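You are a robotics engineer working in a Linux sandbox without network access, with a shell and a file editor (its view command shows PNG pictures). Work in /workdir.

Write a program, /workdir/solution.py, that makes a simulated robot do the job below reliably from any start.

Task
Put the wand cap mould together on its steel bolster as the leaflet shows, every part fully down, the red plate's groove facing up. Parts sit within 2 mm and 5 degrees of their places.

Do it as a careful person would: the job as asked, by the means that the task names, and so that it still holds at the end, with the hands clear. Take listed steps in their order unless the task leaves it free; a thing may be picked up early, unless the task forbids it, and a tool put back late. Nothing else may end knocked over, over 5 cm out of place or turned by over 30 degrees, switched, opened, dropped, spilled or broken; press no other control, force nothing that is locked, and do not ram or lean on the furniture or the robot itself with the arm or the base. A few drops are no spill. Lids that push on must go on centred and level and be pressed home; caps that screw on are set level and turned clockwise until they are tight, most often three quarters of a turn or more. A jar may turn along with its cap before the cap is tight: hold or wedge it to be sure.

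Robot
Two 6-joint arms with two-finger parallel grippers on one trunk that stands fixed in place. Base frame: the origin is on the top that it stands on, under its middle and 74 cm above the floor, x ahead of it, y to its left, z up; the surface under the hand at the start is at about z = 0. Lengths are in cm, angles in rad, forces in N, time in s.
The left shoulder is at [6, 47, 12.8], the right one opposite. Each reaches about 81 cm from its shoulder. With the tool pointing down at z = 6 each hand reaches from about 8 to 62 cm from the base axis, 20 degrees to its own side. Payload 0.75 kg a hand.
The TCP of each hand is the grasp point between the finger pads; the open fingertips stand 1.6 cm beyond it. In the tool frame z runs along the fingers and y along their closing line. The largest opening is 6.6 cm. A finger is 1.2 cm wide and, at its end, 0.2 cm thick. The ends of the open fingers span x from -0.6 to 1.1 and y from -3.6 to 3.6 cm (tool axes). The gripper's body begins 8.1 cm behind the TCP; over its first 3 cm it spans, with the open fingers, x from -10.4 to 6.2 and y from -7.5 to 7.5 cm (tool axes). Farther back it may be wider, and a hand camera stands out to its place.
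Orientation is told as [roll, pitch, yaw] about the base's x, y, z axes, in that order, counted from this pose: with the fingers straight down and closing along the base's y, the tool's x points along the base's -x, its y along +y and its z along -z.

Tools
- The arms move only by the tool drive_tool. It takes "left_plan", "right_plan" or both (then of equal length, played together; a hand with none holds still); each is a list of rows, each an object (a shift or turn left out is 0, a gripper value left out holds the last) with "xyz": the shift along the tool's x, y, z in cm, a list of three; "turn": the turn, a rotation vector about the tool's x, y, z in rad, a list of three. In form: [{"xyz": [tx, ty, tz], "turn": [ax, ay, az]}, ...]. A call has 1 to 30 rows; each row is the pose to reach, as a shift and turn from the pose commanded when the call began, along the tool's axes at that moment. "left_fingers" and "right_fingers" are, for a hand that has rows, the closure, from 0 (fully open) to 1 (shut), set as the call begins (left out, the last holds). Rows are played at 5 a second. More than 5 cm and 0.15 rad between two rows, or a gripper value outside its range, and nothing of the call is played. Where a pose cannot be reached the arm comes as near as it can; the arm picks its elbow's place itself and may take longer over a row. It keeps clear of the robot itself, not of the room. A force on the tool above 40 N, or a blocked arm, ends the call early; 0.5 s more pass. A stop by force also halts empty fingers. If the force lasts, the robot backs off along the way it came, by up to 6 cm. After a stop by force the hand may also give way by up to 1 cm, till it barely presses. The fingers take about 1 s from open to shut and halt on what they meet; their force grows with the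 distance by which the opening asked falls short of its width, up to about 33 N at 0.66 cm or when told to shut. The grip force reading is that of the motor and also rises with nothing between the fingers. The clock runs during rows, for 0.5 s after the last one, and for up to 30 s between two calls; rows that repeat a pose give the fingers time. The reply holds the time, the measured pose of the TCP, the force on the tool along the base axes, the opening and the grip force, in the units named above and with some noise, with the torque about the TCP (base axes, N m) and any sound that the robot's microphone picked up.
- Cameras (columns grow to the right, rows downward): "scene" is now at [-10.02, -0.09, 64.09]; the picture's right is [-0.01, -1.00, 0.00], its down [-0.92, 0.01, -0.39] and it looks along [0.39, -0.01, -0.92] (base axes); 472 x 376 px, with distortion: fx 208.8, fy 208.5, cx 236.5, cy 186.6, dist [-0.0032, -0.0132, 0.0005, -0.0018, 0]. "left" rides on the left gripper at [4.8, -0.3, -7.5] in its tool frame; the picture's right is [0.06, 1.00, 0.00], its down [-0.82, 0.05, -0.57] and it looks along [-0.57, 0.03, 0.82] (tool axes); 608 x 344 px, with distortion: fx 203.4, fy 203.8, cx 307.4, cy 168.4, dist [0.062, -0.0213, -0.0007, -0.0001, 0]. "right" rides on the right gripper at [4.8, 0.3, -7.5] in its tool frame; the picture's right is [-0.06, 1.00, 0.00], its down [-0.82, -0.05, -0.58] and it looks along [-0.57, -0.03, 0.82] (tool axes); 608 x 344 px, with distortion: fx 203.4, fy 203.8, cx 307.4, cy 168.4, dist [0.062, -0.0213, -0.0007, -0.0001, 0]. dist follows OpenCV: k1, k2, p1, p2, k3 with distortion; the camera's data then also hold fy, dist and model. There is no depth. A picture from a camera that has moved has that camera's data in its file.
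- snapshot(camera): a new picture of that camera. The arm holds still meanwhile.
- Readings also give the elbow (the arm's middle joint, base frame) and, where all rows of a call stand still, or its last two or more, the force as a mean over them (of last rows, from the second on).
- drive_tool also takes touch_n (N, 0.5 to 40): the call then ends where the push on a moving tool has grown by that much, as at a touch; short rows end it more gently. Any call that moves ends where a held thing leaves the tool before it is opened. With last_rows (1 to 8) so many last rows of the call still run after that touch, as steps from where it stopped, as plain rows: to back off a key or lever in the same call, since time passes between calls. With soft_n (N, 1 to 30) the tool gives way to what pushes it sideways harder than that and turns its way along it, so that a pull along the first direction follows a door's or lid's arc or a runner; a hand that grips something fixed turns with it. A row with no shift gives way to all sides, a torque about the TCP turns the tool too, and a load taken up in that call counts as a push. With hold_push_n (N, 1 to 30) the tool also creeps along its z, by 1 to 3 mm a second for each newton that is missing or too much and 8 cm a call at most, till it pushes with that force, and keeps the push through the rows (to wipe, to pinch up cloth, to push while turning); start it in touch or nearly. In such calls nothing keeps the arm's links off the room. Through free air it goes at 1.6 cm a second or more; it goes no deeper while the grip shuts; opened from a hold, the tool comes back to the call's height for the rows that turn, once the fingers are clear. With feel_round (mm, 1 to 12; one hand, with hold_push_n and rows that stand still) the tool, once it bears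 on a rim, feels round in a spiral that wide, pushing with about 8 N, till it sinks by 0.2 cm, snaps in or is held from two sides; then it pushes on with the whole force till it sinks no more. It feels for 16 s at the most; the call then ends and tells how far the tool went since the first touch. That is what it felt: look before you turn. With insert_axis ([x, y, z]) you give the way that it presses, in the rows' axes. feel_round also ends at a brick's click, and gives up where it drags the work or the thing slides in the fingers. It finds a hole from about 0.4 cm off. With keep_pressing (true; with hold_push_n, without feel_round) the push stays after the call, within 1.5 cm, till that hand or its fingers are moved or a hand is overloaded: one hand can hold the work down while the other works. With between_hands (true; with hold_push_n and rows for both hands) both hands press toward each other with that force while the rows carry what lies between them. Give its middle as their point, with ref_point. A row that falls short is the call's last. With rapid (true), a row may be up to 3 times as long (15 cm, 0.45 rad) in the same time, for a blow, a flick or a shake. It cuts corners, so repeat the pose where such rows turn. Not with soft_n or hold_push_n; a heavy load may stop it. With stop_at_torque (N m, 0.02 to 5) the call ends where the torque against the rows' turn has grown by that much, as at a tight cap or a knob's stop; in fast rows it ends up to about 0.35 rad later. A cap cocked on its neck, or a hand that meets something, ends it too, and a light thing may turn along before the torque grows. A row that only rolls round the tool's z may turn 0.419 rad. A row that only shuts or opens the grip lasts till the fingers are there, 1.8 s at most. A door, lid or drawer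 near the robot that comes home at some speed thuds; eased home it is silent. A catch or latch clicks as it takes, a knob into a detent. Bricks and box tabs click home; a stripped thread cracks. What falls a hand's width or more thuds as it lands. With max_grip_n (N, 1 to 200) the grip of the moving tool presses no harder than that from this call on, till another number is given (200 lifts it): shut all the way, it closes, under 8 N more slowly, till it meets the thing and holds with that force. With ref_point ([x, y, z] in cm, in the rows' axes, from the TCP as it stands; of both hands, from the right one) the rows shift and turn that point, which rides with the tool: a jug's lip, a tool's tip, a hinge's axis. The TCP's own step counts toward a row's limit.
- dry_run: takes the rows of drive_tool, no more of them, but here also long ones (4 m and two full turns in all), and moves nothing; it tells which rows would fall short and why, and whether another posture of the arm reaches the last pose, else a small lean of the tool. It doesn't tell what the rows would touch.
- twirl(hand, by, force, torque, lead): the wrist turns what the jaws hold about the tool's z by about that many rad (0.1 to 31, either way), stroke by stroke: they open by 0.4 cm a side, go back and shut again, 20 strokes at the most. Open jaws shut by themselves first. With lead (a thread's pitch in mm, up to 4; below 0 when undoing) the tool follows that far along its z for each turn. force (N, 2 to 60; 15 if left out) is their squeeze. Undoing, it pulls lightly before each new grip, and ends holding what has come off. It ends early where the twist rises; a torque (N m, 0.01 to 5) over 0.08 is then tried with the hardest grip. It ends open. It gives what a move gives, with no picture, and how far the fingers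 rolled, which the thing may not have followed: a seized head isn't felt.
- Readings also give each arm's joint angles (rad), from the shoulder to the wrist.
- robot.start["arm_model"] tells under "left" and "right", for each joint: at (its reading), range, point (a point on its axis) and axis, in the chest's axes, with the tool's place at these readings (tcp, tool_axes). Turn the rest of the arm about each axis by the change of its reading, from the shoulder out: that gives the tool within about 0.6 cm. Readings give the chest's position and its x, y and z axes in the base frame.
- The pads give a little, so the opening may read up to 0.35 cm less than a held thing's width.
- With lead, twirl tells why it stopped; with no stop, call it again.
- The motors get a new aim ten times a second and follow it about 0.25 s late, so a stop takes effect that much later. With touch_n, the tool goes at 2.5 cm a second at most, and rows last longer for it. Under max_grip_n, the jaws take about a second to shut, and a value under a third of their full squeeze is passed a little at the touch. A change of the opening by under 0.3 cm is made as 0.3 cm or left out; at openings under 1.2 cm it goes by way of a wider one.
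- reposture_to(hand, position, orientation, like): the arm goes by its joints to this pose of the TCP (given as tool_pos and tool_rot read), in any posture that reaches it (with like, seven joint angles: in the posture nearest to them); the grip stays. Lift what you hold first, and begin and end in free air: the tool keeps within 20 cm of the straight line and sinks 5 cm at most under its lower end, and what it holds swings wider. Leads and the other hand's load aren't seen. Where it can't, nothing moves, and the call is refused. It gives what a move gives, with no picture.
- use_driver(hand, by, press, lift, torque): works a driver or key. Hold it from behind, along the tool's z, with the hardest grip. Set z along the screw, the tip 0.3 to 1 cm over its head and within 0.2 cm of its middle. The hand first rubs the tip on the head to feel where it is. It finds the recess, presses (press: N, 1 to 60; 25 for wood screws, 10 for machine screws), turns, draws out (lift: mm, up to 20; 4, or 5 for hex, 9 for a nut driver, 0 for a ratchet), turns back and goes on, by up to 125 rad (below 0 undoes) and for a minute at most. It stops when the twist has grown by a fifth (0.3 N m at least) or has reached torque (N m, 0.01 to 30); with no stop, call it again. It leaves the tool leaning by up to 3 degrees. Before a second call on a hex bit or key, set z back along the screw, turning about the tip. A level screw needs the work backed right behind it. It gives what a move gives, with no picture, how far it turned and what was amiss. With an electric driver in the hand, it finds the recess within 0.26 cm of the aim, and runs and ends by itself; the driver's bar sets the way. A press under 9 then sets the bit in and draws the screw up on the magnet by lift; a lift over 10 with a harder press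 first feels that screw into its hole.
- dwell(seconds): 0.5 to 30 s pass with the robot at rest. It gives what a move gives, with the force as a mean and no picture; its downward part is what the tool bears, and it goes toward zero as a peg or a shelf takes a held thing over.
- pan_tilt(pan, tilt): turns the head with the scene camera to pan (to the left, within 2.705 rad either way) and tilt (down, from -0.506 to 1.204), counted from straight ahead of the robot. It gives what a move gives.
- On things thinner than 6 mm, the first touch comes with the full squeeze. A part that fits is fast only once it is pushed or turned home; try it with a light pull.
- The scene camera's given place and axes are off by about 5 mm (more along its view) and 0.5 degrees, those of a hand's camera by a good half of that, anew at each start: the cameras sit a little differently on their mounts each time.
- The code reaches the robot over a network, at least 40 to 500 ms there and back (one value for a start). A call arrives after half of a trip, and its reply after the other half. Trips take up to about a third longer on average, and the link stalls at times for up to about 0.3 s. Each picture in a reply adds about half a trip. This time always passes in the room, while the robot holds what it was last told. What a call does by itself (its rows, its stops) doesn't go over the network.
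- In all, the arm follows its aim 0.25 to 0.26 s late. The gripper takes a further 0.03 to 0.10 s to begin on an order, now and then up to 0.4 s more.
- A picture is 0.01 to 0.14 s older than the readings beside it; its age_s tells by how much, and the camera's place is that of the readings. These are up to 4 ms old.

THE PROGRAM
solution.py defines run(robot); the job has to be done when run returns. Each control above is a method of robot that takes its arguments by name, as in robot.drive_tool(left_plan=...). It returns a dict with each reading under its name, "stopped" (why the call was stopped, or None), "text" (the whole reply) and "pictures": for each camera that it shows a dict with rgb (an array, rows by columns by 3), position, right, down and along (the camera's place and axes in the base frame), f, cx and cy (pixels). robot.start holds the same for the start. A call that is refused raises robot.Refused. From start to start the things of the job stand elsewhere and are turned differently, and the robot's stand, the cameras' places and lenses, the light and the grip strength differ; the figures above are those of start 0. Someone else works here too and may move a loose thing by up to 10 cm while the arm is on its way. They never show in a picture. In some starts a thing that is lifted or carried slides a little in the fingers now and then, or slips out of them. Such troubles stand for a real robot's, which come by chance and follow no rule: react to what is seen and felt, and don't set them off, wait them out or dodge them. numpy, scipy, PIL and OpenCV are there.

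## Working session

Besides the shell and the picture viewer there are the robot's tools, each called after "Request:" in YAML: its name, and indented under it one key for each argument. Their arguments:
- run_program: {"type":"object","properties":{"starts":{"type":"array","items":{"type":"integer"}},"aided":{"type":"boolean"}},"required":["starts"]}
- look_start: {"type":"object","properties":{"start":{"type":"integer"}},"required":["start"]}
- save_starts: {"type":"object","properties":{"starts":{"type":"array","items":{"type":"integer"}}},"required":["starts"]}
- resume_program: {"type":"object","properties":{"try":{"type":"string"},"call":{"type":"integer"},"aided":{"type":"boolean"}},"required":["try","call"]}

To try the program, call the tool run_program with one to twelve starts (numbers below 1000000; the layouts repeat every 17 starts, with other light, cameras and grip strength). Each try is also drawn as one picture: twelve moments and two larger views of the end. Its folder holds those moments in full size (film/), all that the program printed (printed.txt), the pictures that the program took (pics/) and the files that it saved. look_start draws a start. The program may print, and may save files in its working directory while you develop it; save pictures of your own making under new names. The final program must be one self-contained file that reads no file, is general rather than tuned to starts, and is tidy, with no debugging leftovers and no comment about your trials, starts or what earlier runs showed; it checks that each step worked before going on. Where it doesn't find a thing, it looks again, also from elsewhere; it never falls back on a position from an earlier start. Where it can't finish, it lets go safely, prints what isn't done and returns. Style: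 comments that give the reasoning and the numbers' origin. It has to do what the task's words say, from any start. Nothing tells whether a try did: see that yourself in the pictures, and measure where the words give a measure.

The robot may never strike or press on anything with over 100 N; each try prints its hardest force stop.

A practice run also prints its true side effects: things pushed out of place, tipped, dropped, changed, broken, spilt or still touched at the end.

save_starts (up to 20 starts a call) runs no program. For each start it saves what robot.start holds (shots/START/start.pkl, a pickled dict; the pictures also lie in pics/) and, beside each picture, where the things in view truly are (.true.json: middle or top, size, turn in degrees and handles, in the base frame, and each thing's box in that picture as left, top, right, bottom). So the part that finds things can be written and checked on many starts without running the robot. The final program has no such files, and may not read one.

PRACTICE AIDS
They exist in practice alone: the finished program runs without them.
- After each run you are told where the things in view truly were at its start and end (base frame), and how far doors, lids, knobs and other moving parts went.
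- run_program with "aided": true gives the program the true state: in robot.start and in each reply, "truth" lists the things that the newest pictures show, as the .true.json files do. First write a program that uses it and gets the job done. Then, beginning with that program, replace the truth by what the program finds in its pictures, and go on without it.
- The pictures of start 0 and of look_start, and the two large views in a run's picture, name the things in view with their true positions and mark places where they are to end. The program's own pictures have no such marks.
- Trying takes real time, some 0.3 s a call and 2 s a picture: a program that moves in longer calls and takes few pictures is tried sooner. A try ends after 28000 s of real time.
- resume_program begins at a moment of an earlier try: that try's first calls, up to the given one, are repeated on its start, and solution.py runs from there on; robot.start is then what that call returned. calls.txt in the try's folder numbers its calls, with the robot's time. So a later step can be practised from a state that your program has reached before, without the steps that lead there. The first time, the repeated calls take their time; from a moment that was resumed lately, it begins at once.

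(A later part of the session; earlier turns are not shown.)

View /workdir/view/a.png

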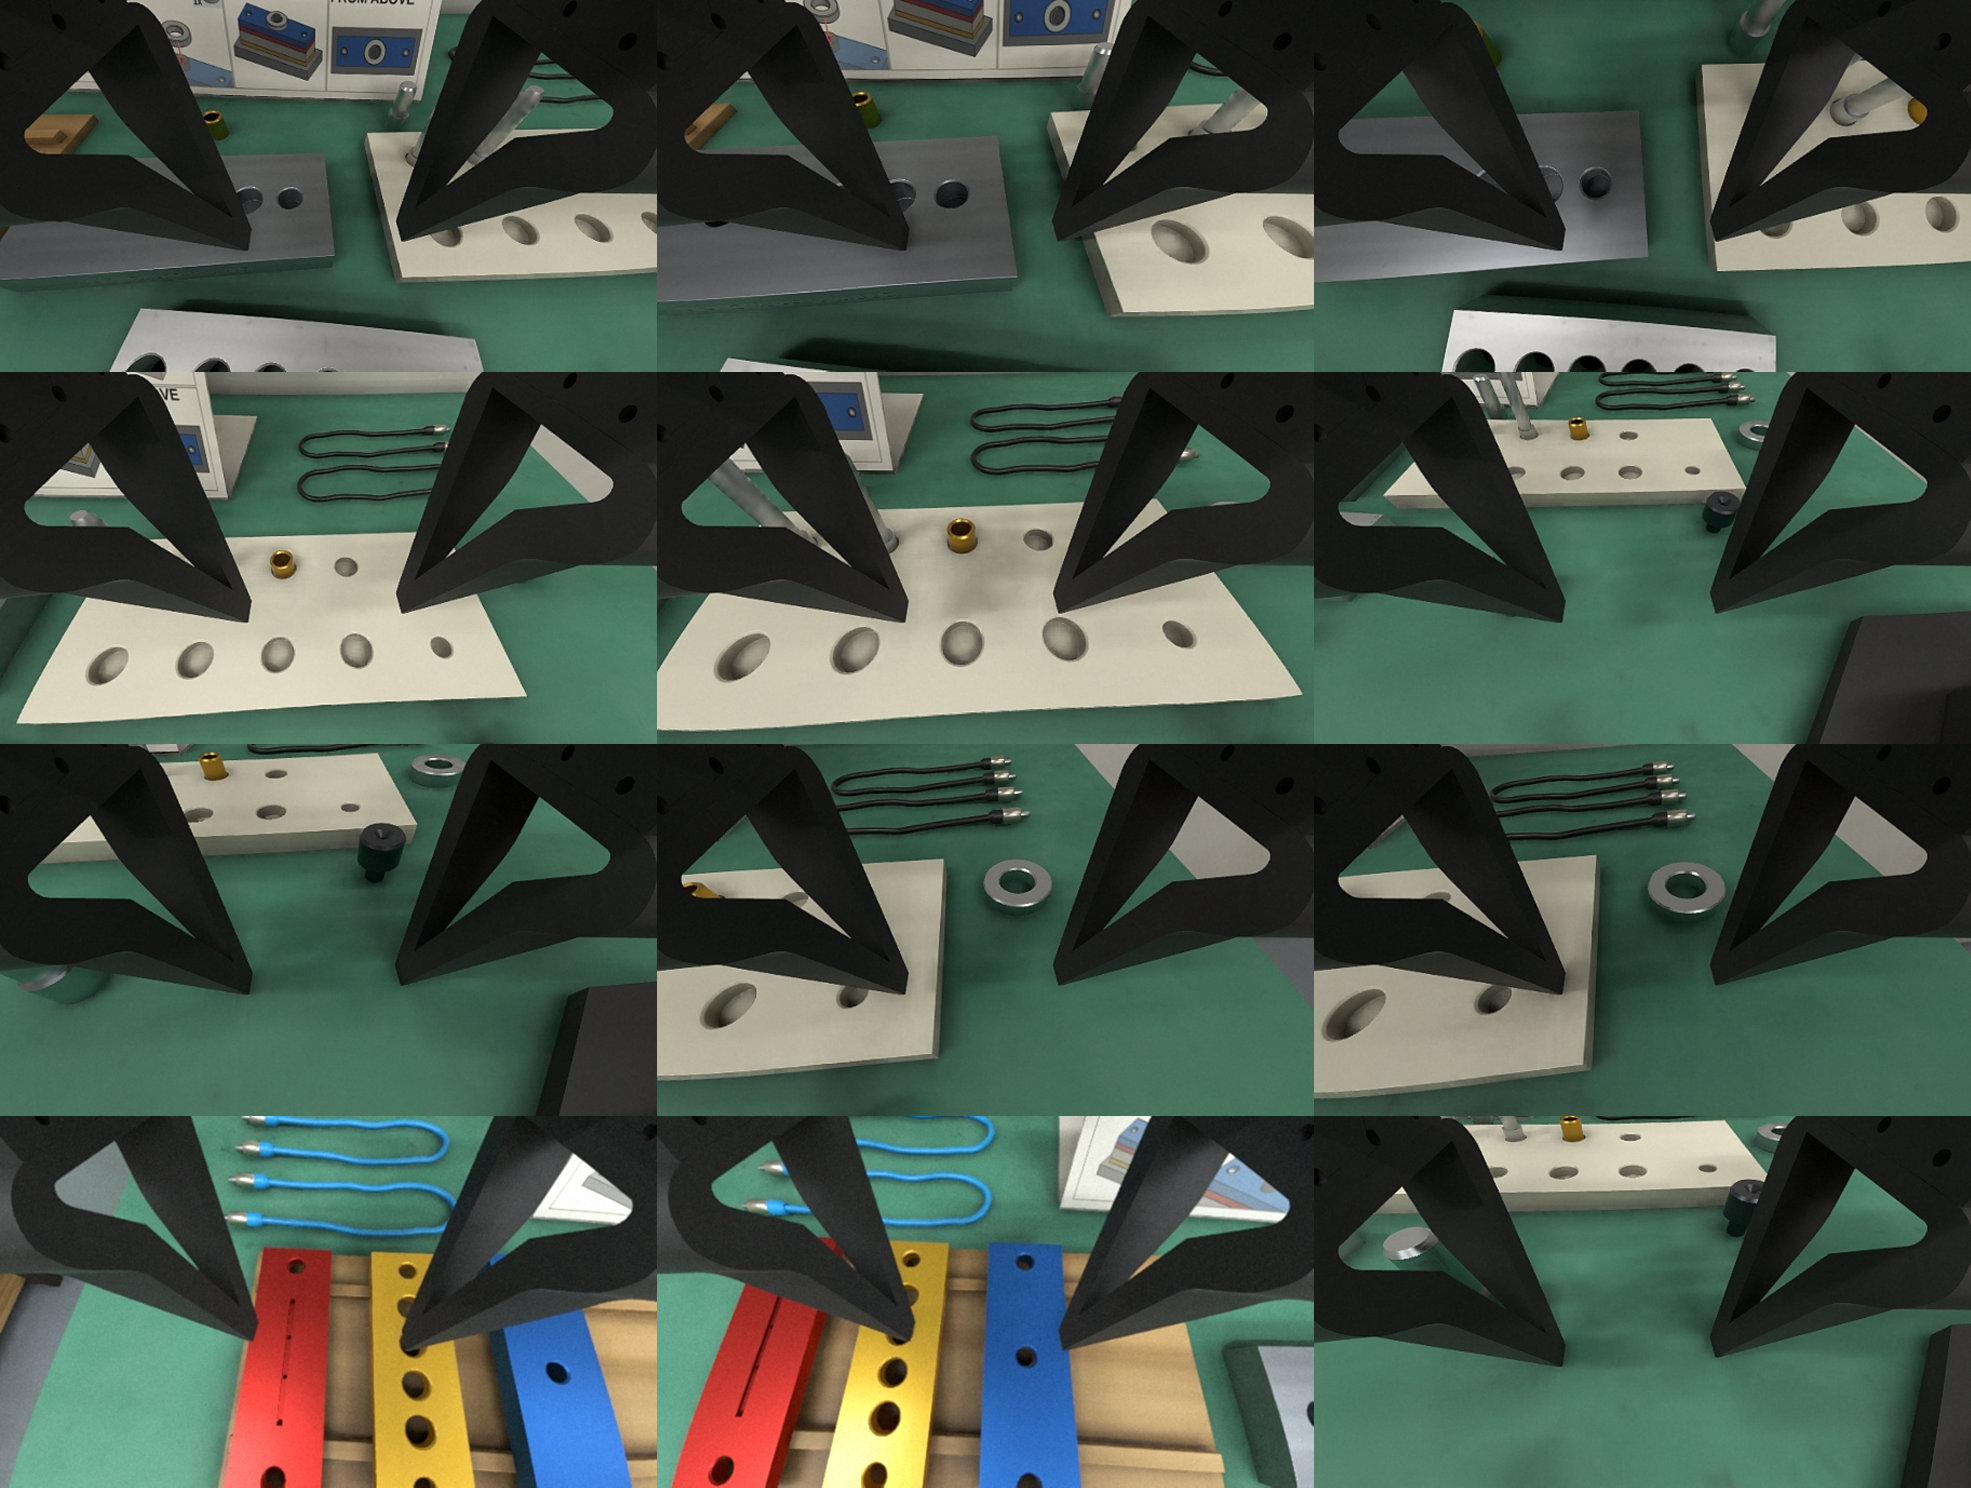

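```bash
cd /workdir; python3 -c "
import importlib.metadata as m
print([(d.name,d.version) for d in m.distributions()])"; which gcc g++ cc
cat > dev/base.py <<'EOF'
import numpy as np, cv2, pickle
from scipy.spatial.transform import Rotation as Rot
R0=np.diag([-1.,1,-1])
def rpy2R(r): return Rot.from_euler('xyz',r).as_matrix()@R0
def R2rpy(R): return Rot.from_matrix(R@R0).as_euler('xyz')
def Rz(a): c,s=np.cos(a),np.sin(a); return np.array([[c,-s,0],[s,c,0],[0,0,1.]])
def Ry(a): c,s=np.cos(a),np.sin(a); return np.array([[c,0,s],[0,1.,0],[-s,0,c]])
def Rx(a): c,s=np.cos(a),np.sin(a); return np.array([[1.,0,0],[0,c,-s],[0,s,c]])
UP,FORE,HAND,BEND=30.594,30.0,20.0,0.1974
SH={'left':np.array([6,47,12.8]),'right':np.array([6,-47,12.8])}
SG={'left':-1,'right':1}
def fk(h,q):
    s=SG[h]; A=Rz(s*q[0]); e=SH[h]+A@Ry(q[1]+BEND)[:,2]*UP
    B=A@Ry(q[1]+q[2]); w=e+B[:,2]*FORE
    R=B@Rz(s*q[3])@Ry(q[4])@Rz(s*q[5]); return w+R[:,2]*HAND,R
def ik(h,p,R):
    s=SG[h]; w=p-R[:,2]*HAND-SH[h]; a=np.arctan2(w[1],w[0]); r=np.hypot(w[0],w[1]); d=np.linalg.norm(w)
    c=(d*d-UP*UP-FORE*FORE)/(2*UP*FORE)
    if abs(c)>1: return None
    k=np.arccos(c); u=np.arctan2(r,w[2])-np.arctan2(FORE*np.sin(k),UP+FORE*c)
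    M=(Rz(a)@Ry(u+k)).T@R
    return np.array([s*a,u-BEND,k+BEND,s*np.arctan2(M[1,2],M[0,2]),np.arccos(np.clip(M[2,2],-1,1)),s*np.arctan2(M[2,1],-M[2,0])])
def toolR(yaw,lean):
    "lean>0: wrist toward tool +x (camera side)"
    return Rz(np.radians(yaw))@Ry(-np.radians(lean))@R0
class Rig:
    def __init__(s,robot):
        s.r=robot; s.last=robot.start; s.log=[('start',None,robot.start)]
        s.cmd={h:s.pose(h) for h in('left','right')}
    def pose(s,h): return np.array(s.last[h+'_tool_pos'],float), rpy2R(s.last[h+'_tool_rot'])
    def q(s,h): return np.delete(np.array(s.last[h+'_joint angles']),2)
    def go(s,h,p,R):
        p=np.array(p,float)
        s.last=s.r.reposture_to(hand=h,position=list(p),orientation=list(R2rpy(R)),like=list(np.insert(ik(h,p,R),2,0))); s.cmd[h]=(p,R)
        s.log.append(('move',(h,p,R),s.last))
    def move(s,h,p,R,step=3.0,rstep=0.12,fingers=None,hold=0,**kw):
        p0,Rc=s.cmd[h]; p=np.array(p,float)
        assert ik(h,p,R) is not None,(h,p)
        d=Rc.T@(p-p0); w=Rot.from_matrix(Rc.T@R).as_rotvec()
        n=int(max(1,np.ceil(np.linalg.norm(d)/step),np.ceil(np.linalg.norm(w)/rstep)))
        rows=[{'xyz':list(d*(i+1)/n),'turn':list(w*(i+1)/n)} for i in range(n)]
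        rows+=[rows[-1]]*hold
        a={h+'_plan':rows}
        if fingers is not None: a[h+'_fingers']=fingers
        s.last=s.r.drive_tool(**a,**kw); s.cmd[h]=(p,R)
        pm,Rm=s.pose(h)
        if s.last['stopped'] or np.linalg.norm(pm-p)>2: print(h,p,pm,s.last['text'][:200]); s.cmd[h]=(pm,Rm)
        s.log.append(('move',(h,p,R),s.last))
        return s.last
    def dwell(s,t):
        s.last=s.r.dwell(seconds=t); s.log.append(('dwell',t,s.last))
    def snap(s,c,tag=''):
        r=s.r.snapshot(camera=c); s.log.append(('snap',(c,tag,s.last),r))
        return r
    def save(s): pickle.dump(s.log,open('log.pkl','wb'))
EOF
python3 - <<'EOF'
import sys; sys.path.insert(0,'/workdir/dev')
from base import *
import glob
for s in range(0,17,2):
    d=pickle.load(open(f'/workdir/shots/{s}/start.pkl','rb'))
    for h in SH:
        q=np.delete(d['arm_model'][h]['at'],2); p,R=fk(h,q)
        print(s,h,(p-d[h+'_tool_pos']).round(2),(R2rpy(R)-d[h+'_tool_rot']).round(3),(ik(h,p,R)-q).round(4).max(), d['chest position'], d['arm_model'][h]['point'][1])
EOF
cat dev/base.py > solution.py; cat >> solution.py <<'EOF'
def run(robot):
    g=Rig(robot)
    try: main(g)
    finally: g.save()
def main(g):
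    g.move('left',[25,35,25],toolR(0,0))
    h='right'
    g.go(h,[30,-10,20],toolR(0,0))
    for p,yaw,lean in [([31,2,14],0,0),([31,2,7],0,0),([32,2,9],0,20),([32,2,12],45,20),([32,4,12],90,20),([32,4,7],90,20),([32,0,10],90,0),([32,4,16],45,20),([32,2,14],-45,-20),([32,3,14],-90,-20),([32,3,12],-90,-30),([32,6,9],-90,-20),([32,-2,16],-45,-10),([30,-4,16],0,0)]:
        g.move(h,p,toolR(yaw,lean),hold=2); g.snap(h,'bol')
    g.move(h,[32,2,12],toolR(90,20),hold=2)
    for i in range(4): g.dwell(1)
    c=np.array([32,2,12.])
    for ax in range(3):
        for k in list(range(1,7))+list(range(5,-7,-1))+list(range(-5,1)):
            d=np.zeros(3); d[ax]=0.15*k
            g.move(h,c+d,toolR(90,20),hold=1)
            if k in(6,-6,0): g.snap(h,'step')
    g.move(h,[30,-8,18],toolR(0,0))
    for p,yaw,lean in [([33,-25,18],0,0),([33,-25,14],0,-25),([31,-17,10],0,10),([30,-17,9],0,35),([18,-22,16],0,0),([17,-22.5,7],0,0),([14,-22.5,4],0,35),([18,-22,12],0,0),([23,-36.6,9],0,0),([23,-36.6,5],0,0),([21,-36.6,3.5],0,35),([30,-45,12],0,0),([37,-45,3.5],0,0),([37,-45,5],0,-25),([30,-35,25],0,0)]:
        g.move(h,p,toolR(yaw,lean),hold=1); g.snap(h,'part')
    h='left'
    g.go(h,[30,10,20],toolR(0,0))
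    for p,yaw,lean in [([31,3,14],0,0),([31,3,7],0,0),([32,3,9],0,20),([32,3,12],-45,20),([32,1,12],-90,20),([32,1,7],-90,20),([32,4,10],-90,0),([32,1,16],-45,20),([32,3,14],45,-20),([32,3,14],90,-20),([32,3,12],90,-30),([32,0,9],90,-20),([32,6,16],45,-10),([30,8,16],0,0)]:
        g.move(h,p,toolR(yaw,lean),hold=2); g.snap(h,'bol')
    for p,yaw,lean in [([22.6,-3,9],90,-25),([30,15,16],0,0),([34,27.5,9],0,-25),([34,36,9],0,-25),([34,44.5,9],0,-25),([34,36,16],0,-25),([30,35,25],0,0)]:
        g.move(h,p,toolR(yaw,lean),hold=1); g.snap(h,'part')
    g.snap('scene')
EOF
```

```text
[('opencv-python-headless', '4.12.0.88'), ('PyOpenGL', '3.1.10'), ('scipy', '1.16.1'), ('pillow', '12.3.0'), ('fsspec', '2024.12.0'), ('numpy', '2.3.5'), ('absl-py', '2.2.2'), ('glfw', '2.10.0'), ('mujoco', '3.10.0'), ('etils', '1.12.0'), ('typing_extensions', '4.15.0'), ('importlib_resources', '6.4.4'), ('zipp', '3.21.0')]
0 left [ 0.04 -0.04 -0.03] [ 0.     0.001 -0.001] -0.0 [-0.0, 0.0, 12.79] [6.0, 47.0, 0.0]
0 right [ 0.01  0.03 -0.03] [-0.  0.  0.] 0.0 [-0.0, 0.0, 12.79] [6.0, -47.0, 0.0]
2 left [ 0.01 -0.03 -0.03] [-0.    -0.    -0.001] -0.0 [-0.0, -0.0, 12.81] [6.0, 47.0, 0.0]
2 right [ 0.01  0.02 -0.05] [0.    0.002 0.   ] 0.0 [-0.0, -0.0, 12.81] [6.0, -47.0, 0.0]
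4 left [ 0.01 -0.05 -0.05] [-0.001  0.001 -0.   ] 0.0 [-0.01, 0.01, 12.8] [6.0, 47.0, 0.0]
4 right [ 0.01  0.02 -0.03] [0.001 0.001 0.001] 0.0 [-0.01, 0.01, 12.8] [6.0, -47.0, 0.0]
6 left [ 0.03 -0.04 -0.04] [ 0.     0.001 -0.001] 0.0 [-0.01, -0.0, 12.81] [6.0, 47.0, 0.0]
6 right [ 0.03  0.03 -0.05] [0.001 0.002 0.001] 0.0 [-0.01, -0.0, 12.81] [6.0, -47.0, 0.0]
8 left [ 0.01 -0.06 -0.05] [-0.     0.001 -0.001] 0.0 [-0.01, -0.01, 12.81] [6.0, 47.0, 0.0]
8 right [ 0.01  0.02 -0.04] [ 0.001 -0.    -0.   ] -0.0 [-0.01, -0.01, 12.81] [6.0, -47.0, 0.0]
10 left [ 0.02 -0.04 -0.03] [ 0.     0.001 -0.001] 0.0 [-0.01, -0.02, 12.8] [6.0, 47.0, 0.0]
10 right [ 0.01  0.03 -0.04] [0.001 0.001 0.001] 0.0 [-0.01, -0.02, 12.8] [6.0, -47.0, 0.0]
12 left [ 0.01 -0.05 -0.04] [ 0.     0.001 -0.001] -0.0 [-0.0, -0.01, 12.8] [6.0, 47.0, 0.0]
12 right [ 0.01  0.02 -0.04] [0.    0.001 0.   ] -0.0 [-0.0, -0.01, 12.8] [6.0, -47.0, 0.0]
14 left [ 0.03 -0.04 -0.01] [-0.     0.002 -0.002] 0.0 [0.01, -0.01, 12.78] [6.0, 47.0, 0.0]
14 right [ 0.01  0.04 -0.06] [-0.     0.002  0.001] 0.0 [0.01, -0.01, 12.78] [6.0, -47.0, 0.0]
16 left [ 0.02 -0.04 -0.04] [-0.     0.001 -0.001] 0.0 [0.0, -0.01, 12.8] [6.0, 47.0, 0.0]
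16 right [ 0.02  0.02 -0.04] [-0.     0.001  0.002] 0.0 [0.0, -0.01, 12.8] [6.0, -47.0, 0.0]which: no gcc in (/usr/local/sbin:/usr/local/bin:/usr/sbin:/usr/bin:/sbin:/bin)
which: no g++ in (/usr/local/sbin:/usr/local/bin:/usr/sbin:/usr/bin:/sbin:/bin)
which: no cc in (/usr/local/sbin:/usr/local/bin:/usr/sbin:/usr/bin:/sbin:/bin)
```

Request:
run_program:
  starts: [0]
  aided: true

```text
start 0: the program ran to its end; ended at 231 s after 194 calls; force stops 0; side effects: none; picture: runs/004_start0/film.png
truly, at the start (base frame, cm): mould bolster middle [32.4, 2.9, 1.2], turned -89.0 degrees; gold stripper plate middle [34.8, 36.0, 2.1], turned 0.0 degrees; silver cavity plate middle [22.6, -4.7, 1.1], turned -97.0 degrees; red runner plate middle [34.8, 44.5, 2.1], turned 0.0 degrees; blue top plate middle [34.8, 27.5, 2.3], turned 0.0 degrees; core pin middle [15.6, -8.9, 2.3], turned -10.0 degrees; core pin middle [43.0, -14.4, 2.3], turned 23.0 degrees; core pin middle [8.6, -27.7, 2.3], turned -112.0 degrees; core pin middle [18.3, -22.5, 2.3], turned -127.0 degrees; guide pillar middle [36.8, -14.5, 4.1], turned -90.0 degrees; guide bush middle [36.8, -24.9, 1.7], turned -90.0 degrees; guide pillar middle [36.8, -19.7, 4.1], turned -90.0 degrees; guide bush middle [41.8, 3.5, 1.1], turned 3.0 degrees; sprue bush middle [24.1, -36.6, 1.4], turned -138.0 degrees; locating ring middle [37.7, -45.0, 0.6], turned -167.0 degrees; plate board middle [34.8, 31.7, 0.8], turned -90.0 degrees
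truly, at the end (base frame, cm): mould bolster middle [32.4, 2.9, 1.2], turned -89.0 degrees; gold stripper plate middle [34.8, 36.0, 2.1], turned 0.0 degrees; silver cavity plate middle [22.6, -4.7, 1.1], turned -97.0 degrees; red runner plate middle [34.8, 44.5, 2.1], turned 0.0 degrees; blue top plate middle [34.8, 27.5, 2.3], turned 0.0 degrees; core pin middle [15.6, -8.9, 2.3], turned -10.0 degrees; core pin middle [43.0, -14.4, 2.3], turned 23.0 degrees; core pin middle [8.6, -27.7, 2.3], turned -112.0 degrees; core pin middle [18.3, -22.5, 2.3], turned -127.0 degrees; guide pillar middle [36.8, -14.5, 4.1], turned -90.0 degrees; guide bush middle [36.8, -24.9, 1.7], turned -90.0 degrees; guide pillar middle [36.8, -19.7, 4.1], turned -90.0 degrees; guide bush middle [41.8, 3.5, 1.1], turned 3.0 degrees; sprue bush middle [24.1, -36.6, 1.4], turned -138.0 degrees; locating ring middle [37.7, -45.0, 0.6], turned -167.0 degrees; plate board middle [34.8, 31.7, 0.8], turned -90.0 degrees
right [32.  2.  9.] [31.91  1.76  6.52] time_s: 9.4
left_tool_pos: [25.21, 34.92, 24.98]
left_tool_rot: [-0.004, 0.005, 0.0]
left_ft_force: [6.2, -4.5, 3.7]
left_mean force: [5.9, -4.66, 3.73]
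left_wrist_torque: [0.14, 0.01, 0.02]
left_grip
right [32.  4.  7.] [31.85  4.1   9.19] time_s: 17.1
left_tool_pos: [25.17, 34.96, 24.94]
left_tool_rot: [-0.004, 0.005, -0.002]
left_ft_force: [4.5, -4.1, 2.8]
left_mean force: [4.88, -4.31, 2.42]
left_wrist_torque: [0.07, -0.05, 0.06]
lef
right [32.  4. 16.] [32.35  3.96 13.58] time_s: 22.5
left_tool_pos: [25.14, 34.99, 24.94]
left_tool_rot: [-0.004, 0.004, 0.0]
left_ft_force: [3.2, -3.0, 1.0]
left_mean force: [4.09, -3.35, 1.66]
left_wrist_torque: [0.03, 0.0, 0.05]
left_gri
right [32.   2.  11.4] [31.95  2.06 13.44] time_s: 127.1
left_tool_pos: [25.02, 35.09, 25.12]
left_tool_rot: [-0.007, -0.004, 0.0]
left_ft_force: [0.8, 0.1, 0.6]
left_wrist_torque: [0.01, 0.0, 0.01]
left_gripper_width: 6.6
left_grasp_force: 0.
right [ 14.  -22.5   4. ] [ 15.89 -22.26   5.58] time_s: 155.5
left_tool_pos: [25.01, 35.09, 25.13]
left_tool_rot: [-0.007, -0.004, 0.0]
left_ft_force: [-0.3, 0.0, 0.3]
left_wrist_torque: [0.0, -0.01, -0.03]
left_gripper_width: 6.6
left_grasp_force:
right [ 30. -35.  25.] [ 32.77 -35.23  23.37] time_s: 173.2
left_tool_pos: [24.99, 35.08, 25.17]
left_tool_rot: [-0.007, -0.004, 0.0]
left_ft_force: [-0.1, 1.0, 0.0]
left_wrist_torque: [0.01, -0.01, 0.0]
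left_gripper_width: 6.6
left_grasp_force: 
left [32.  3.  9.] [31.98  3.32  6.71] time_s: 181.3
left_tool_pos: [31.98, 3.32, 6.71]
left_tool_rot: [0.04, -0.326, -0.008]
left_ft_force: [4.1, -6.8, -3.7]
left_mean force: [7.19, -14.55, -1.97]
left_wrist_torque: [-0.22, 0.02, -0.04]
l
left [32.  1.  7.] [31.99  0.67  9.03] time_s: 188.9
left_tool_pos: [31.99, 0.67, 9.03]
left_tool_rot: [0.026, -0.379, -1.588]
left_ft_force: [1.3, -1.9, 5.0]
left_mean force: [0.8, -1.95, 4.64]
left_wrist_torque: [0.26, 0.12, -0.07]
left_
left [32.  6. 16.] [31.85  6.1  13.8 ] time_s: 208.3
left_tool_pos: [31.85, 6.1, 13.8]
left_tool_rot: [0.051, 0.173, 0.797]
left_ft_force: [-0.5, -0.1, -6.8]
left_mean force: [-0.03, -0.34, -6.81]
left_wrist_torque: [-0.28, -0.14, 0.1]
lef
left [22.6 -3.   9. ] [22.98 -3.23 11.46] time_s: 215.5
left_tool_pos: [22.98, -3.23, 11.46]
left_tool_rot: [-0.032, 0.471, 1.554]
left_ft_force: [1.1, 0.3, 3.7]
left_wrist_torque: [0.19, 0.14, -0.05]
left_gripper_width: 6.6
left_grasp_force:
```

```bash
cd /workdir; cat > dev/an1.py <<'EOF'
import sys; sys.path.insert(0,'/workdir/dev')
from base import *
np.set_printoptions(linewidth=200,suppress=True)
L=pickle.load(open('runs/004_start0/log.pkl','rb'))
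for i,(k,a,r) in enumerate(L):
    if k=='move' or k=='dwell':
        if k=='move': h,p,R=a
        if h!='right' or i>125: continue
        q=np.delete(r[h+'_joint angles'],2)
        if 'reposture' in r['text']: print(r['text'])
        print(i,k[0],r['time_s'],p.round(2),'e',(r[h+'_tool_pos']-p).round(2),'dq',((q-ik(h,p,R))*1000).round().astype(int),r[h+'_ft_force'])
EOF
python3 dev/an1.py | cut -c1-150
```

```text
2 m 3.1 [ 30. -10.  20.] e [ 0.12 -0.11 -0.07] dq [-4  6 -4  0  6 -5] [1.4, 1.8, 4.7]
3 m 5.2 [31.  2. 14.] e [ 0.12 -0.05 -0.63] dq [ -3  21 -16   0  13  -5] [-10.5, -22.4, -6.2]
5 m 7.4 [31.  2.  7.] e [-0.21 -0.26 -1.54] dq [ 2 30 -2  0  8 -1] [8.4, 15.2, 1.7]
7 m 9.4 [32.  2.  9.] e [-0.09 -0.24 -2.48] dq [ -2  51 -11   9   9  -5] [8.4, 21.0, -1.3]
9 m 12.3 [32.  2. 12.] e [-0.18  0.04 -0.01] dq [ 5  0  1 -7 -1  7] [5.8, 14.3, -1.6]
11 m 15.1 [32.  4. 12.] e [-0.28 -0.12  1.67] dq [  5 -40  20  -4 -14   4] [-9.4, -14.9, -4.2]
13 m 17.1 [32.  4.  7.] e [-0.15  0.1   2.19] dq [  5 -44  11  -5  -9   6] [0.3, 2.3, 4.6]
15 m 19.5 [32.  0. 10.] e [ 0.19 -0.16 -0.27] dq [ -7   3   5   2  -6 -10] [-10.4, -18.8, -3.3]
17 m 22.5 [32.  4. 16.] e [ 0.35 -0.04 -2.42] dq [ -8  43  -1   8  -4 -13] [9.6, 18.4, 1.1]
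19 m 27.1 [32.  2. 14.] e [-0.16  0.11  0.01] dq [ 2  5 -6  3  1 -6] [13.7, 22.1, 4.3]
21 m 29.9 [32.  3. 14.] e [ 0.01 -0.04  0.18] dq [-3  1 -3  3  2 -8] [12.0, 17.8, 1.8]
23 m 31.8 [32.  3. 12.] e [-0.2   0.16  0.18] dq [ 3  2 -6  8  2 -1] [9.9, 15.6, 0.7]
25 m 33.7 [32.  6.  9.] e [-0.15 -0.06  1.99] dq [  0 -41  14   7  -8  -6] [-9.1, -17.3, -2.9]
27 m 36.5 [32. -2. 16.] e [-0.5   0.1  -0.26] dq [  7  -4  16   7 -11   4] [-1.5, -1.3, -6.7]
29 m 39.4 [30. -4. 16.] e [-0.05 -0.01  0.27] dq [-1 -7  3  3 -3  6] [10.8, 18.6, 4.0]
31 m 43.6 [32.  2. 12.] e [-0.49 -0.12  1.88] dq [  7 -39   9  -1   3   6] [-7.1, -11.2, -1.2]
32 d 45.4 [32.  2. 12.] e [-0.46 -0.09  1.9 ] dq [  7 -39   7  -1   3   6] [-6.9, -8.7, -1.7]
33 d 47.1 [32.  2. 12.] e [-0.44 -0.06  1.91] dq [  7 -38   7  -1   2   6] [-6.0, -7.7, -0.4]
34 d 48.9 [32.  2. 12.] e [-0.41 -0.05  1.92] dq [  7 -38   6  -1   2   6] [-3.7, -8.2, 0.5]
35 d 50.6 [32.  2. 12.] e [-0.39 -0.04  1.92] dq [  7 -38   6  -1   2   6] [-4.5, -6.8, 0.1]
36 m 51.7 [32.15  2.   12.  ] e [-0.38 -0.08  1.92] dq [  5 -39  11  -1  -1   5] [-9.6, -13.5, -2.7]
37 m 52.9 [32.3  2.  12. ] e [-0.37  0.01  1.89] dq [  6 -38   9  -1  -3   6] [-9.5, -13.4, -3.9]
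38 m 54.0 [32.45  2.   12.  ] e [-0.37  0.    1.94] dq [  6 -38   7   0  -1   4] [-9.8, -14.1, -3.9]
39 m 55.2 [32.6  2.  12. ] e [-0.36  0.    1.93] dq [  6 -37   6  -1   0   5] [-10.3, -13.4, -4.4]
40 m 56.3 [32.75  2.   12.  ] e [-0.35  0.02  1.91] dq [  6 -37   5   1  -1   3] [-10.4, -14.2, -3.9]
41 m 57.5 [32.9  2.  12. ] e [-0.31  0.03  1.88] dq [  4 -36   5   0  -2   3] [-9.9, -14.3, -4.3]
43 m 58.9 [32.75  2.   12.  ] e [-0.15  0.04  1.89] dq [  2 -32  -1   1   1   0] [-4.1, -6.8, -0.3]
44 m 60.1 [32.6  2.  12. ] e [0.   0.04 1.88] dq [ -1 -29  -6   1   4  -2] [0.2, -0.3, 1.3]
45 m 61.3 [32.45  2.   12.  ] e [0.03 0.09 1.85] dq [  1 -26 -11   2   6  -3] [2.7, 4.3, 3.9]
46 m 62.5 [32.3  2.  12. ] e [-0.02  0.04  1.54] dq [ -1 -23  -7   3   5  -3] [5.2, 7.5, 3.5]
47 m 63.6 [32.15  2.   12.  ] e [0.   0.08 1.5 ] dq [  0 -20 -10   3   6  -2] [2.8, 5.8, 2.4]
48 m 64.8 [32.  2. 12.] e [0.01 0.13 1.45] dq [  0 -17 -14   4   9  -1] [5.7, 8.8, 3.3]
50 m 66.2 [31.85  2.   12.  ] e [0.05 0.09 1.17] dq [ -2 -14 -10   4   5  -3] [7.0, 9.8, 3.1]
51 m 67.4 [31.7  2.  12. ] e [-0.02  0.15  1.06] dq [  2 -11 -11   3   7  -1] [7.6, 10.5, 2.6]
52 m 68.5 [31.55  2.   12.  ] e [0.04 0.11 0.9 ] dq [ -1  -9 -10   4   7  -1] [7.1, 12.3, 1.8]
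53 m 69.6 [31.4  2.  12. ] e [-0.01  0.04  0.62] dq [-1 -7 -6  2  5 -1] [8.4, 11.7, 1.2]
54 m 70.8 [31.25  2.   12.  ] e [-0.02  0.03  0.43] dq [ 0 -4 -4  3  3 -2] [9.2, 14.1, 1.7]
55 m 71.9 [31.1  2.  12. ] e [-0.02  0.02  0.32] dq [-1 -1 -6  2  3 -1] [10.6, 15.5, 0.8]
57 m 73.5 [31.25  2.   12.  ] e [-0.19  0.    0.32] dq [ 2 -6  1  2  1  1] [3.3, 5.7, -2.7]
58 m 74.5 [31.4  2.  12. ] e [-0.33  0.    0.36] dq [ 4 -9  6  1 -2  4] [0.3, -0.1, -4.5]
59 m 75.7 [31.55  2.   12.  ] e [-0.36  0.1   0.61] dq [  5 -12   2   1   0   6] [-4.3, -5.6, -5.9]
60 m 76.8 [31.7  2.  12. ] e [-0.34  0.08  0.81] dq [  7 -14   3   0   0   6] [-4.7, -6.4, -5.4]
61 m 78.0 [31.85  2.   12.  ] e [-0.26  0.05  0.95] dq [  4 -19   2  -1  -2   4] [-6.7, -8.3, -5.6]
62 m 79.2 [32.  2. 12.] e [-0.28  0.02  1.06] dq [  5 -22   4  -1   0   4] [-6.3, -8.7, -4.6]
64 m 80.6 [32.    2.15 12.  ] e [-0.23 -0.07  1.27] dq [  3 -27   7   1  -1   2] [-7.2, -10.9, -4.6]
65 m 81.7 [32.   2.3 12. ] e [-0.19 -0.12  1.45] dq [  2 -32   9   1  -4  -1] [-7.7, -12.1, -4.3]
66 m 82.9 [32.    2.45 12.  ] e [-0.12 -0.15  1.75] dq [  0 -35  10   2  -4  -3] [-7.6, -13.7, -3.6]
67 m 84.0 [32.   2.6 12. ] e [-0.07 -0.22  1.92] dq [ -1 -40  11   3  -3  -4] [-7.9, -15.0, -4.4]
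68 m 85.1 [32.    2.75 12.  ] e [-0.13 -0.13  1.84] dq [  0 -38   8   3  -5  -1] [-8.4, -15.4, -3.5]
69 m 86.3 [32.   2.9 12. ] e [-0.18 -0.08  1.95] dq [  2 -38   9   2  -2   0] [-9.4, -15.0, -4.3]
71 m 87.8 [32.    2.75 12.  ] e [-0.18  0.08  1.95] dq [  4 -33  -2   1   1   3] [1.8, 2.0, 3.2]
72 m 88.9 [32.   2.6 12. ] e [-0.2   0.16  1.87] dq [  6 -28  -8   0   4   5] [3.1, 6.1, 5.2]
73 m 90.0 [32.    2.45 12.  ] e [-0.26  0.21  1.63] dq [  5 -23  -9  -1   7   6] [4.1, 7.5, 3.1]
74 m 91.2 [32.   2.3 12. ] e [-0.2   0.14  1.29] dq [  5 -18  -8  -2   6   5] [5.7, 10.2, 3.4]
75 m 92.3 [32.    2.15 12.  ] e [-0.16  0.22  1.21] dq [  5 -13 -12   0   7   6] [4.9, 11.3, 3.3]
76 m 93.5 [32.  2. 12.] e [-0.21  0.22  0.88] dq [  7  -8 -10  -1   7   6] [7.3, 13.3, 3.1]
78 m 94.9 [32.    1.85 12.  ] e [-0.17  0.18  0.59] dq [ 4 -6 -8 -1  2  3] [8.3, 14.2, 2.4]
79 m 96.1 [32.   1.7 12. ] e [-0.12  0.2   0.42] dq [  3  -1 -10   0   5   2] [8.4, 16.3, 1.6]
80 m 97.2 [32.    1.55 12.  ] e [-0.09  0.18  0.19] dq [  3   4 -11   1   6   1] [9.8, 17.6, 1.9]
81 m 98.4 [32.   1.4 12. ] e [-0.19  0.15  0.07] dq [ 4  4 -6  0  4  2] [9.7, 17.4, 0.6]
82 m 99.5 [32.    1.25 12.  ] e [-0.23  0.22  0.11] dq [ 6  5 -9  0  4  4] [10.1, 16.6, 0.0]
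83 m 100.7 [32.   1.1 12. ] e [-0.33  0.22  0.08] dq [ 8  3 -5  1  2  4] [10.0, 17.6, 1.1]
85 m 102.1 [32.    1.25 12.  ] e [-0.32  0.05  0.1 ] dq [ 4 -4  5  2 -1  1] [5.3, 10.0, -1.0]
86 m 103.3 [32.   1.4 12. ] e [-0.28 -0.09  0.19] dq [ 2 -8 11  2 -3 -1] [-2.5, -2.4, -5.3]
87 m 104.4 [32.    1.55 12.  ] e [-0.23 -0.15  0.41] dq [  1 -13  11   3  -4  -4] [0.2, 1.0, -3.2]
88 m 105.5 [32.   1.7 12. ] e [-0.22 -0.15  0.71] dq [  1 -20  12   4  -6  -1] [-3.6, -7.2, -6.3]
89 m 106.7 [32.    1.85 12.  ] e [-0.12 -0.1   1.2 ] dq [ -1 -25   5   5  -2  -2] [-5.4, -10.3, -5.4]
90 m 107.8 [32.  2. 12.] e [-0.1  -0.1   1.45] dq [  0 -29   4   4   0  -1] [-6.4, -11.9, -4.0]
92 m 109.2 [32.    2.   12.15] e [-0.13 -0.09  1.41] dq [  0 -26   4   4  -2   0] [-6.0, -10.4, -4.7]
93 m 110.4 [32.   2.  12.3] e [-0.12 -0.07  1.33] dq [  1 -25   6   3   0  -1] [-5.7, -10.7, -4.3]
94 m 111.6 [32.    2.   12.45] e [-0.17 -0.09  1.25] dq [  1 -24   6   3   1  -2] [-6.1, -10.4, -4.6]
95 m 112.7 [32.   2.  12.6] e [-0.16 -0.05  1.33] dq [  1 -24   0   3   3  -1] [-6.5, -10.3, -4.8]
96 m 113.9 [32.    2.   12.75] e [-0.17 -0.05  1.2 ] dq [  1 -23   4   4  -1  -1] [-2.4, -5.2, -3.5]
97 m 115.0 [32.   2.  12.9] e [-0.2  -0.08  1.06] dq [  1 -22   6   2  -3  -2] [-3.6, -7.5, -4.3]
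99 m 116.5 [32.    2.   12.75] e [-0.19 -0.06  1.27] dq [  1 -25   3   2   2  -1] [-0.4, -1.2, -0.4]
100 m 117.6 [32.   2.  12.6] e [-0.19 -0.06  1.43] dq [  1 -26  -1   1   6   0] [1.0, -0.2, -0.5]
101 m 118.8 [32.    2.   12.45] e [-0.12  0.01  1.58] dq [  1 -26  -4   1   6   1] [3.6, 5.5, 3.6]
102 m 119.9 [32.   2.  12.3] e [-0.08  0.07  1.74] dq [  1 -25  -8   1   5   2] [4.1, 5.7, 3.9]
103 m 121.0 [32.    2.   12.15] e [-0.06  0.07  1.73] dq [  1 -26  -6   0   4   3] [3.6, 6.1, 3.9]
104 m 122.1 [32.  2. 12.] e [-0.06  0.06  1.77] dq [  1 -27  -5   0   3   3] [4.6, 6.2, 3.9]
106 m 123.7 [32.    2.   11.85] e [-0.06  0.05  1.77] dq [  1 -28  -4  -1   2   4] [2.6, 5.5, 4.6]
107 m 124.8 [32.   2.  11.7] e [-0.05  0.07  1.89] dq [  1 -29  -7   1   4   1] [2.7, 4.3, 4.6]
108 m 126.0 [32.    2.   11.55] e [-0.07  0.04  1.93] dq [  1 -30  -6   0   6   2] [3.5, 4.6, 5.1]
109 m 127.1 [32.   2.  11.4] e [-0.05  0.06  2.04] dq [  1 -31  -7   0   6   3] [2.4, 5.0, 4.2]
110 m 128.2 [32.    2.   11.25] e [0.01 0.04 0.12] dq [ 0  0 -3  3 -2 -5] [-6.0, -7.5, -0.3]
111 m 129.4 [32.   2.  11.1] e [-0.02  0.03  0.1 ] dq [ 0  1 -6  3  4 -4] [-2.9, -6.3, 0.8]
113 m 130.9 [32.    2.   11.25] e [-0.03  0.03 -0.08] dq [ 0  4 -3  3  0 -5] [1.8, 2.1, 3.5]
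114 m 132.0 [32.   2.  11.4] e [-0.06 -0.04 -0.24] dq [ 0  6  1  2 -2 -4] [-3.6, -7.2, -1.4]
115 m 133.1 [32.    2.   11.55] e [-0.09 -0.06 -0.4 ] dq [ 0  7  4  2 -3 -3] [-3.6, -5.6, -0.5]
116 m 134.2 [32.   2.  11.7] e [-0.14 -0.12 -0.59] dq [ 0  8  7  3 -3 -4] [-6.8, -11.4, -4.1]
117 m 135.4 [32.    2.   11.85] e [-0.15 -0.15 -0.65] dq [ 0  9  8  1 -1 -3] [-7.2, -10.1, -4.3]
118 m 136.5 [32.  2. 12.] e [-0.15 -0.15 -0.77] dq [ 1 10  9  2 -4 -4] [-6.4, -10.8, -4.5]
120 m 140.4 [30. -8. 18.] e [-0.02  0.06 -1.71] dq [  2  29  13   0 -11  -8] [-0.8, -0.1, -7.0]
121 m 142.6 [ 33. -25.  18.] e [ 0.22  0.27 -0.88] dq [-2 28 -4  5 -7 -5] [8.8, 8.2, 2.7]
123 m 144.8 [ 33. -25.  14.] e [-0.11 -0.01 -0.18] dq [  0  -2  11   3 -11 -11] [-12.2, -5.5, -3.6]
125 m 147.3 [ 31. -17.  10.] e [ 0.07  0.18 -0.89] dq [ 0 31 -9  4 -2 -1] [7.5, 9.6, 0.2]
```

```bash
cd /workdir; cat > dev/mont.py <<'EOF'
import cv2,numpy as np
def mont(ims,cols,out,scale=1.0,labels=None):
    ims=[np.ascontiguousarray(cv2.resize(i,None,fx=scale,fy=scale,interpolation=cv2.INTER_CUBIC if scale>1 else cv2.INTER_AREA)) for i in ims]
    H=max(i.shape[0] for i in ims); W=max(i.shape[1] for i in ims)
    rows=(len(ims)+cols-1)//cols; M=np.zeros((rows*H,cols*W,3),np.uint8)
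    for k,i in enumerate(ims):
        if labels: cv2.putText(i,str(labels[k]),(3,14),0,0.5,(255,255,0),1)
        M[k//cols*H:k//cols*H+i.shape[0],k%cols*W:k%cols*W+i.shape[1]]=i
    cv2.imwrite('/workdir/view/'+out+'.png',M[:,:,::-1])
EOF
python3 - <<'EOF'
import sys; sys.path.insert(0,'/workdir/dev')
from base import *; from mont import mont
L=pickle.load(open('runs/004_start0/log.pkl','rb'))
S=[(i,a,r) for i,(k,a,r) in enumerate(L) if k=='snap']
print([(i,a[0][0],a[1]) for i,a,r in S])
B=[(i,r['pictures'][a[0]]['rgb'][::-1,::-1]) for i,a,r in S if a[1]=='bol']
sel=[0,1,2,4,5,6,9,11,15]
mont([B[k][1] for k in sel],3,'a',1.0,[B[k][0] for k in sel])
B=[(i,r['pictures'][a[0]]['rgb'][::-1,::-1][:,130:480]) for i,a,r in S if a[1]=='part']
mont([b[1] for b in B[:20]],5,'b',1.0,[b[0] for b in B])
EOF
```

```text
[(4, 'r', 'bol'), (6, 'r', 'bol'), (8, 'r', 'bol'), (10, 'r', 'bol'), (12, 'r', 'bol'), (14, 'r', 'bol'), (16, 'r', 'bol'), (18, 'r', 'bol'), (20, 'r', 'bol'), (22, 'r', 'bol'), (24, 'r', 'bol'), (26, 'r', 'bol'), (28, 'r', 'bol'), (30, 'r', 'bol'), (42, 'r', 'step'), (49, 'r', 'step'), (56, 'r', 'step'), (63, 'r', 'step'), (70, 'r', 'step'), (77, 'r', 'step'), (84, 'r', 'step'), (91, 'r', 'step'), (98, 'r', 'step'), (105, 'r', 'step'), (112, 'r', 'step'), (119, 'r', 'step'), (122, 'r', 'part'), (124, 'r', 'part'), (126, 'r', 'part'), (128, 'r', 'part'), (130, 'r', 'part'), (132, 'r', 'part'), (134, 'r', 'part'), (136, 'r', 'part'), (138, 'r', 'part'), (140, 'r', 'part'), (142, 'r', 'part'), (144, 'r', 'part'), (146, 'r', 'part'), (148, 'r', 'part'), (150, 'r', 'part'), (153, 'l', 'bol'), (155, 'l', 'bol'), (157, 'l', 'bol'), (159, 'l', 'bol'), (161, 'l', 'bol'), (163, 'l', 'bol'), (165, 'l', 'bol'), (167, 'l', 'bol'), (169, 'l', 'bol'), (171, 'l', 'bol'), (173, 'l',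 'bol'), (175, 'l', 'bol'), (177, 'l', 'bol'), (179, 'l', 'bol'), (181, 'l', 'part'), (183, 'l', 'part'), (185, 'l', 'part'), (187, 'l', 'part'), (189, 'l', 'part'), (191, 'l', 'part'), (193, 'l', 'part'), (194, 's', '')]
```

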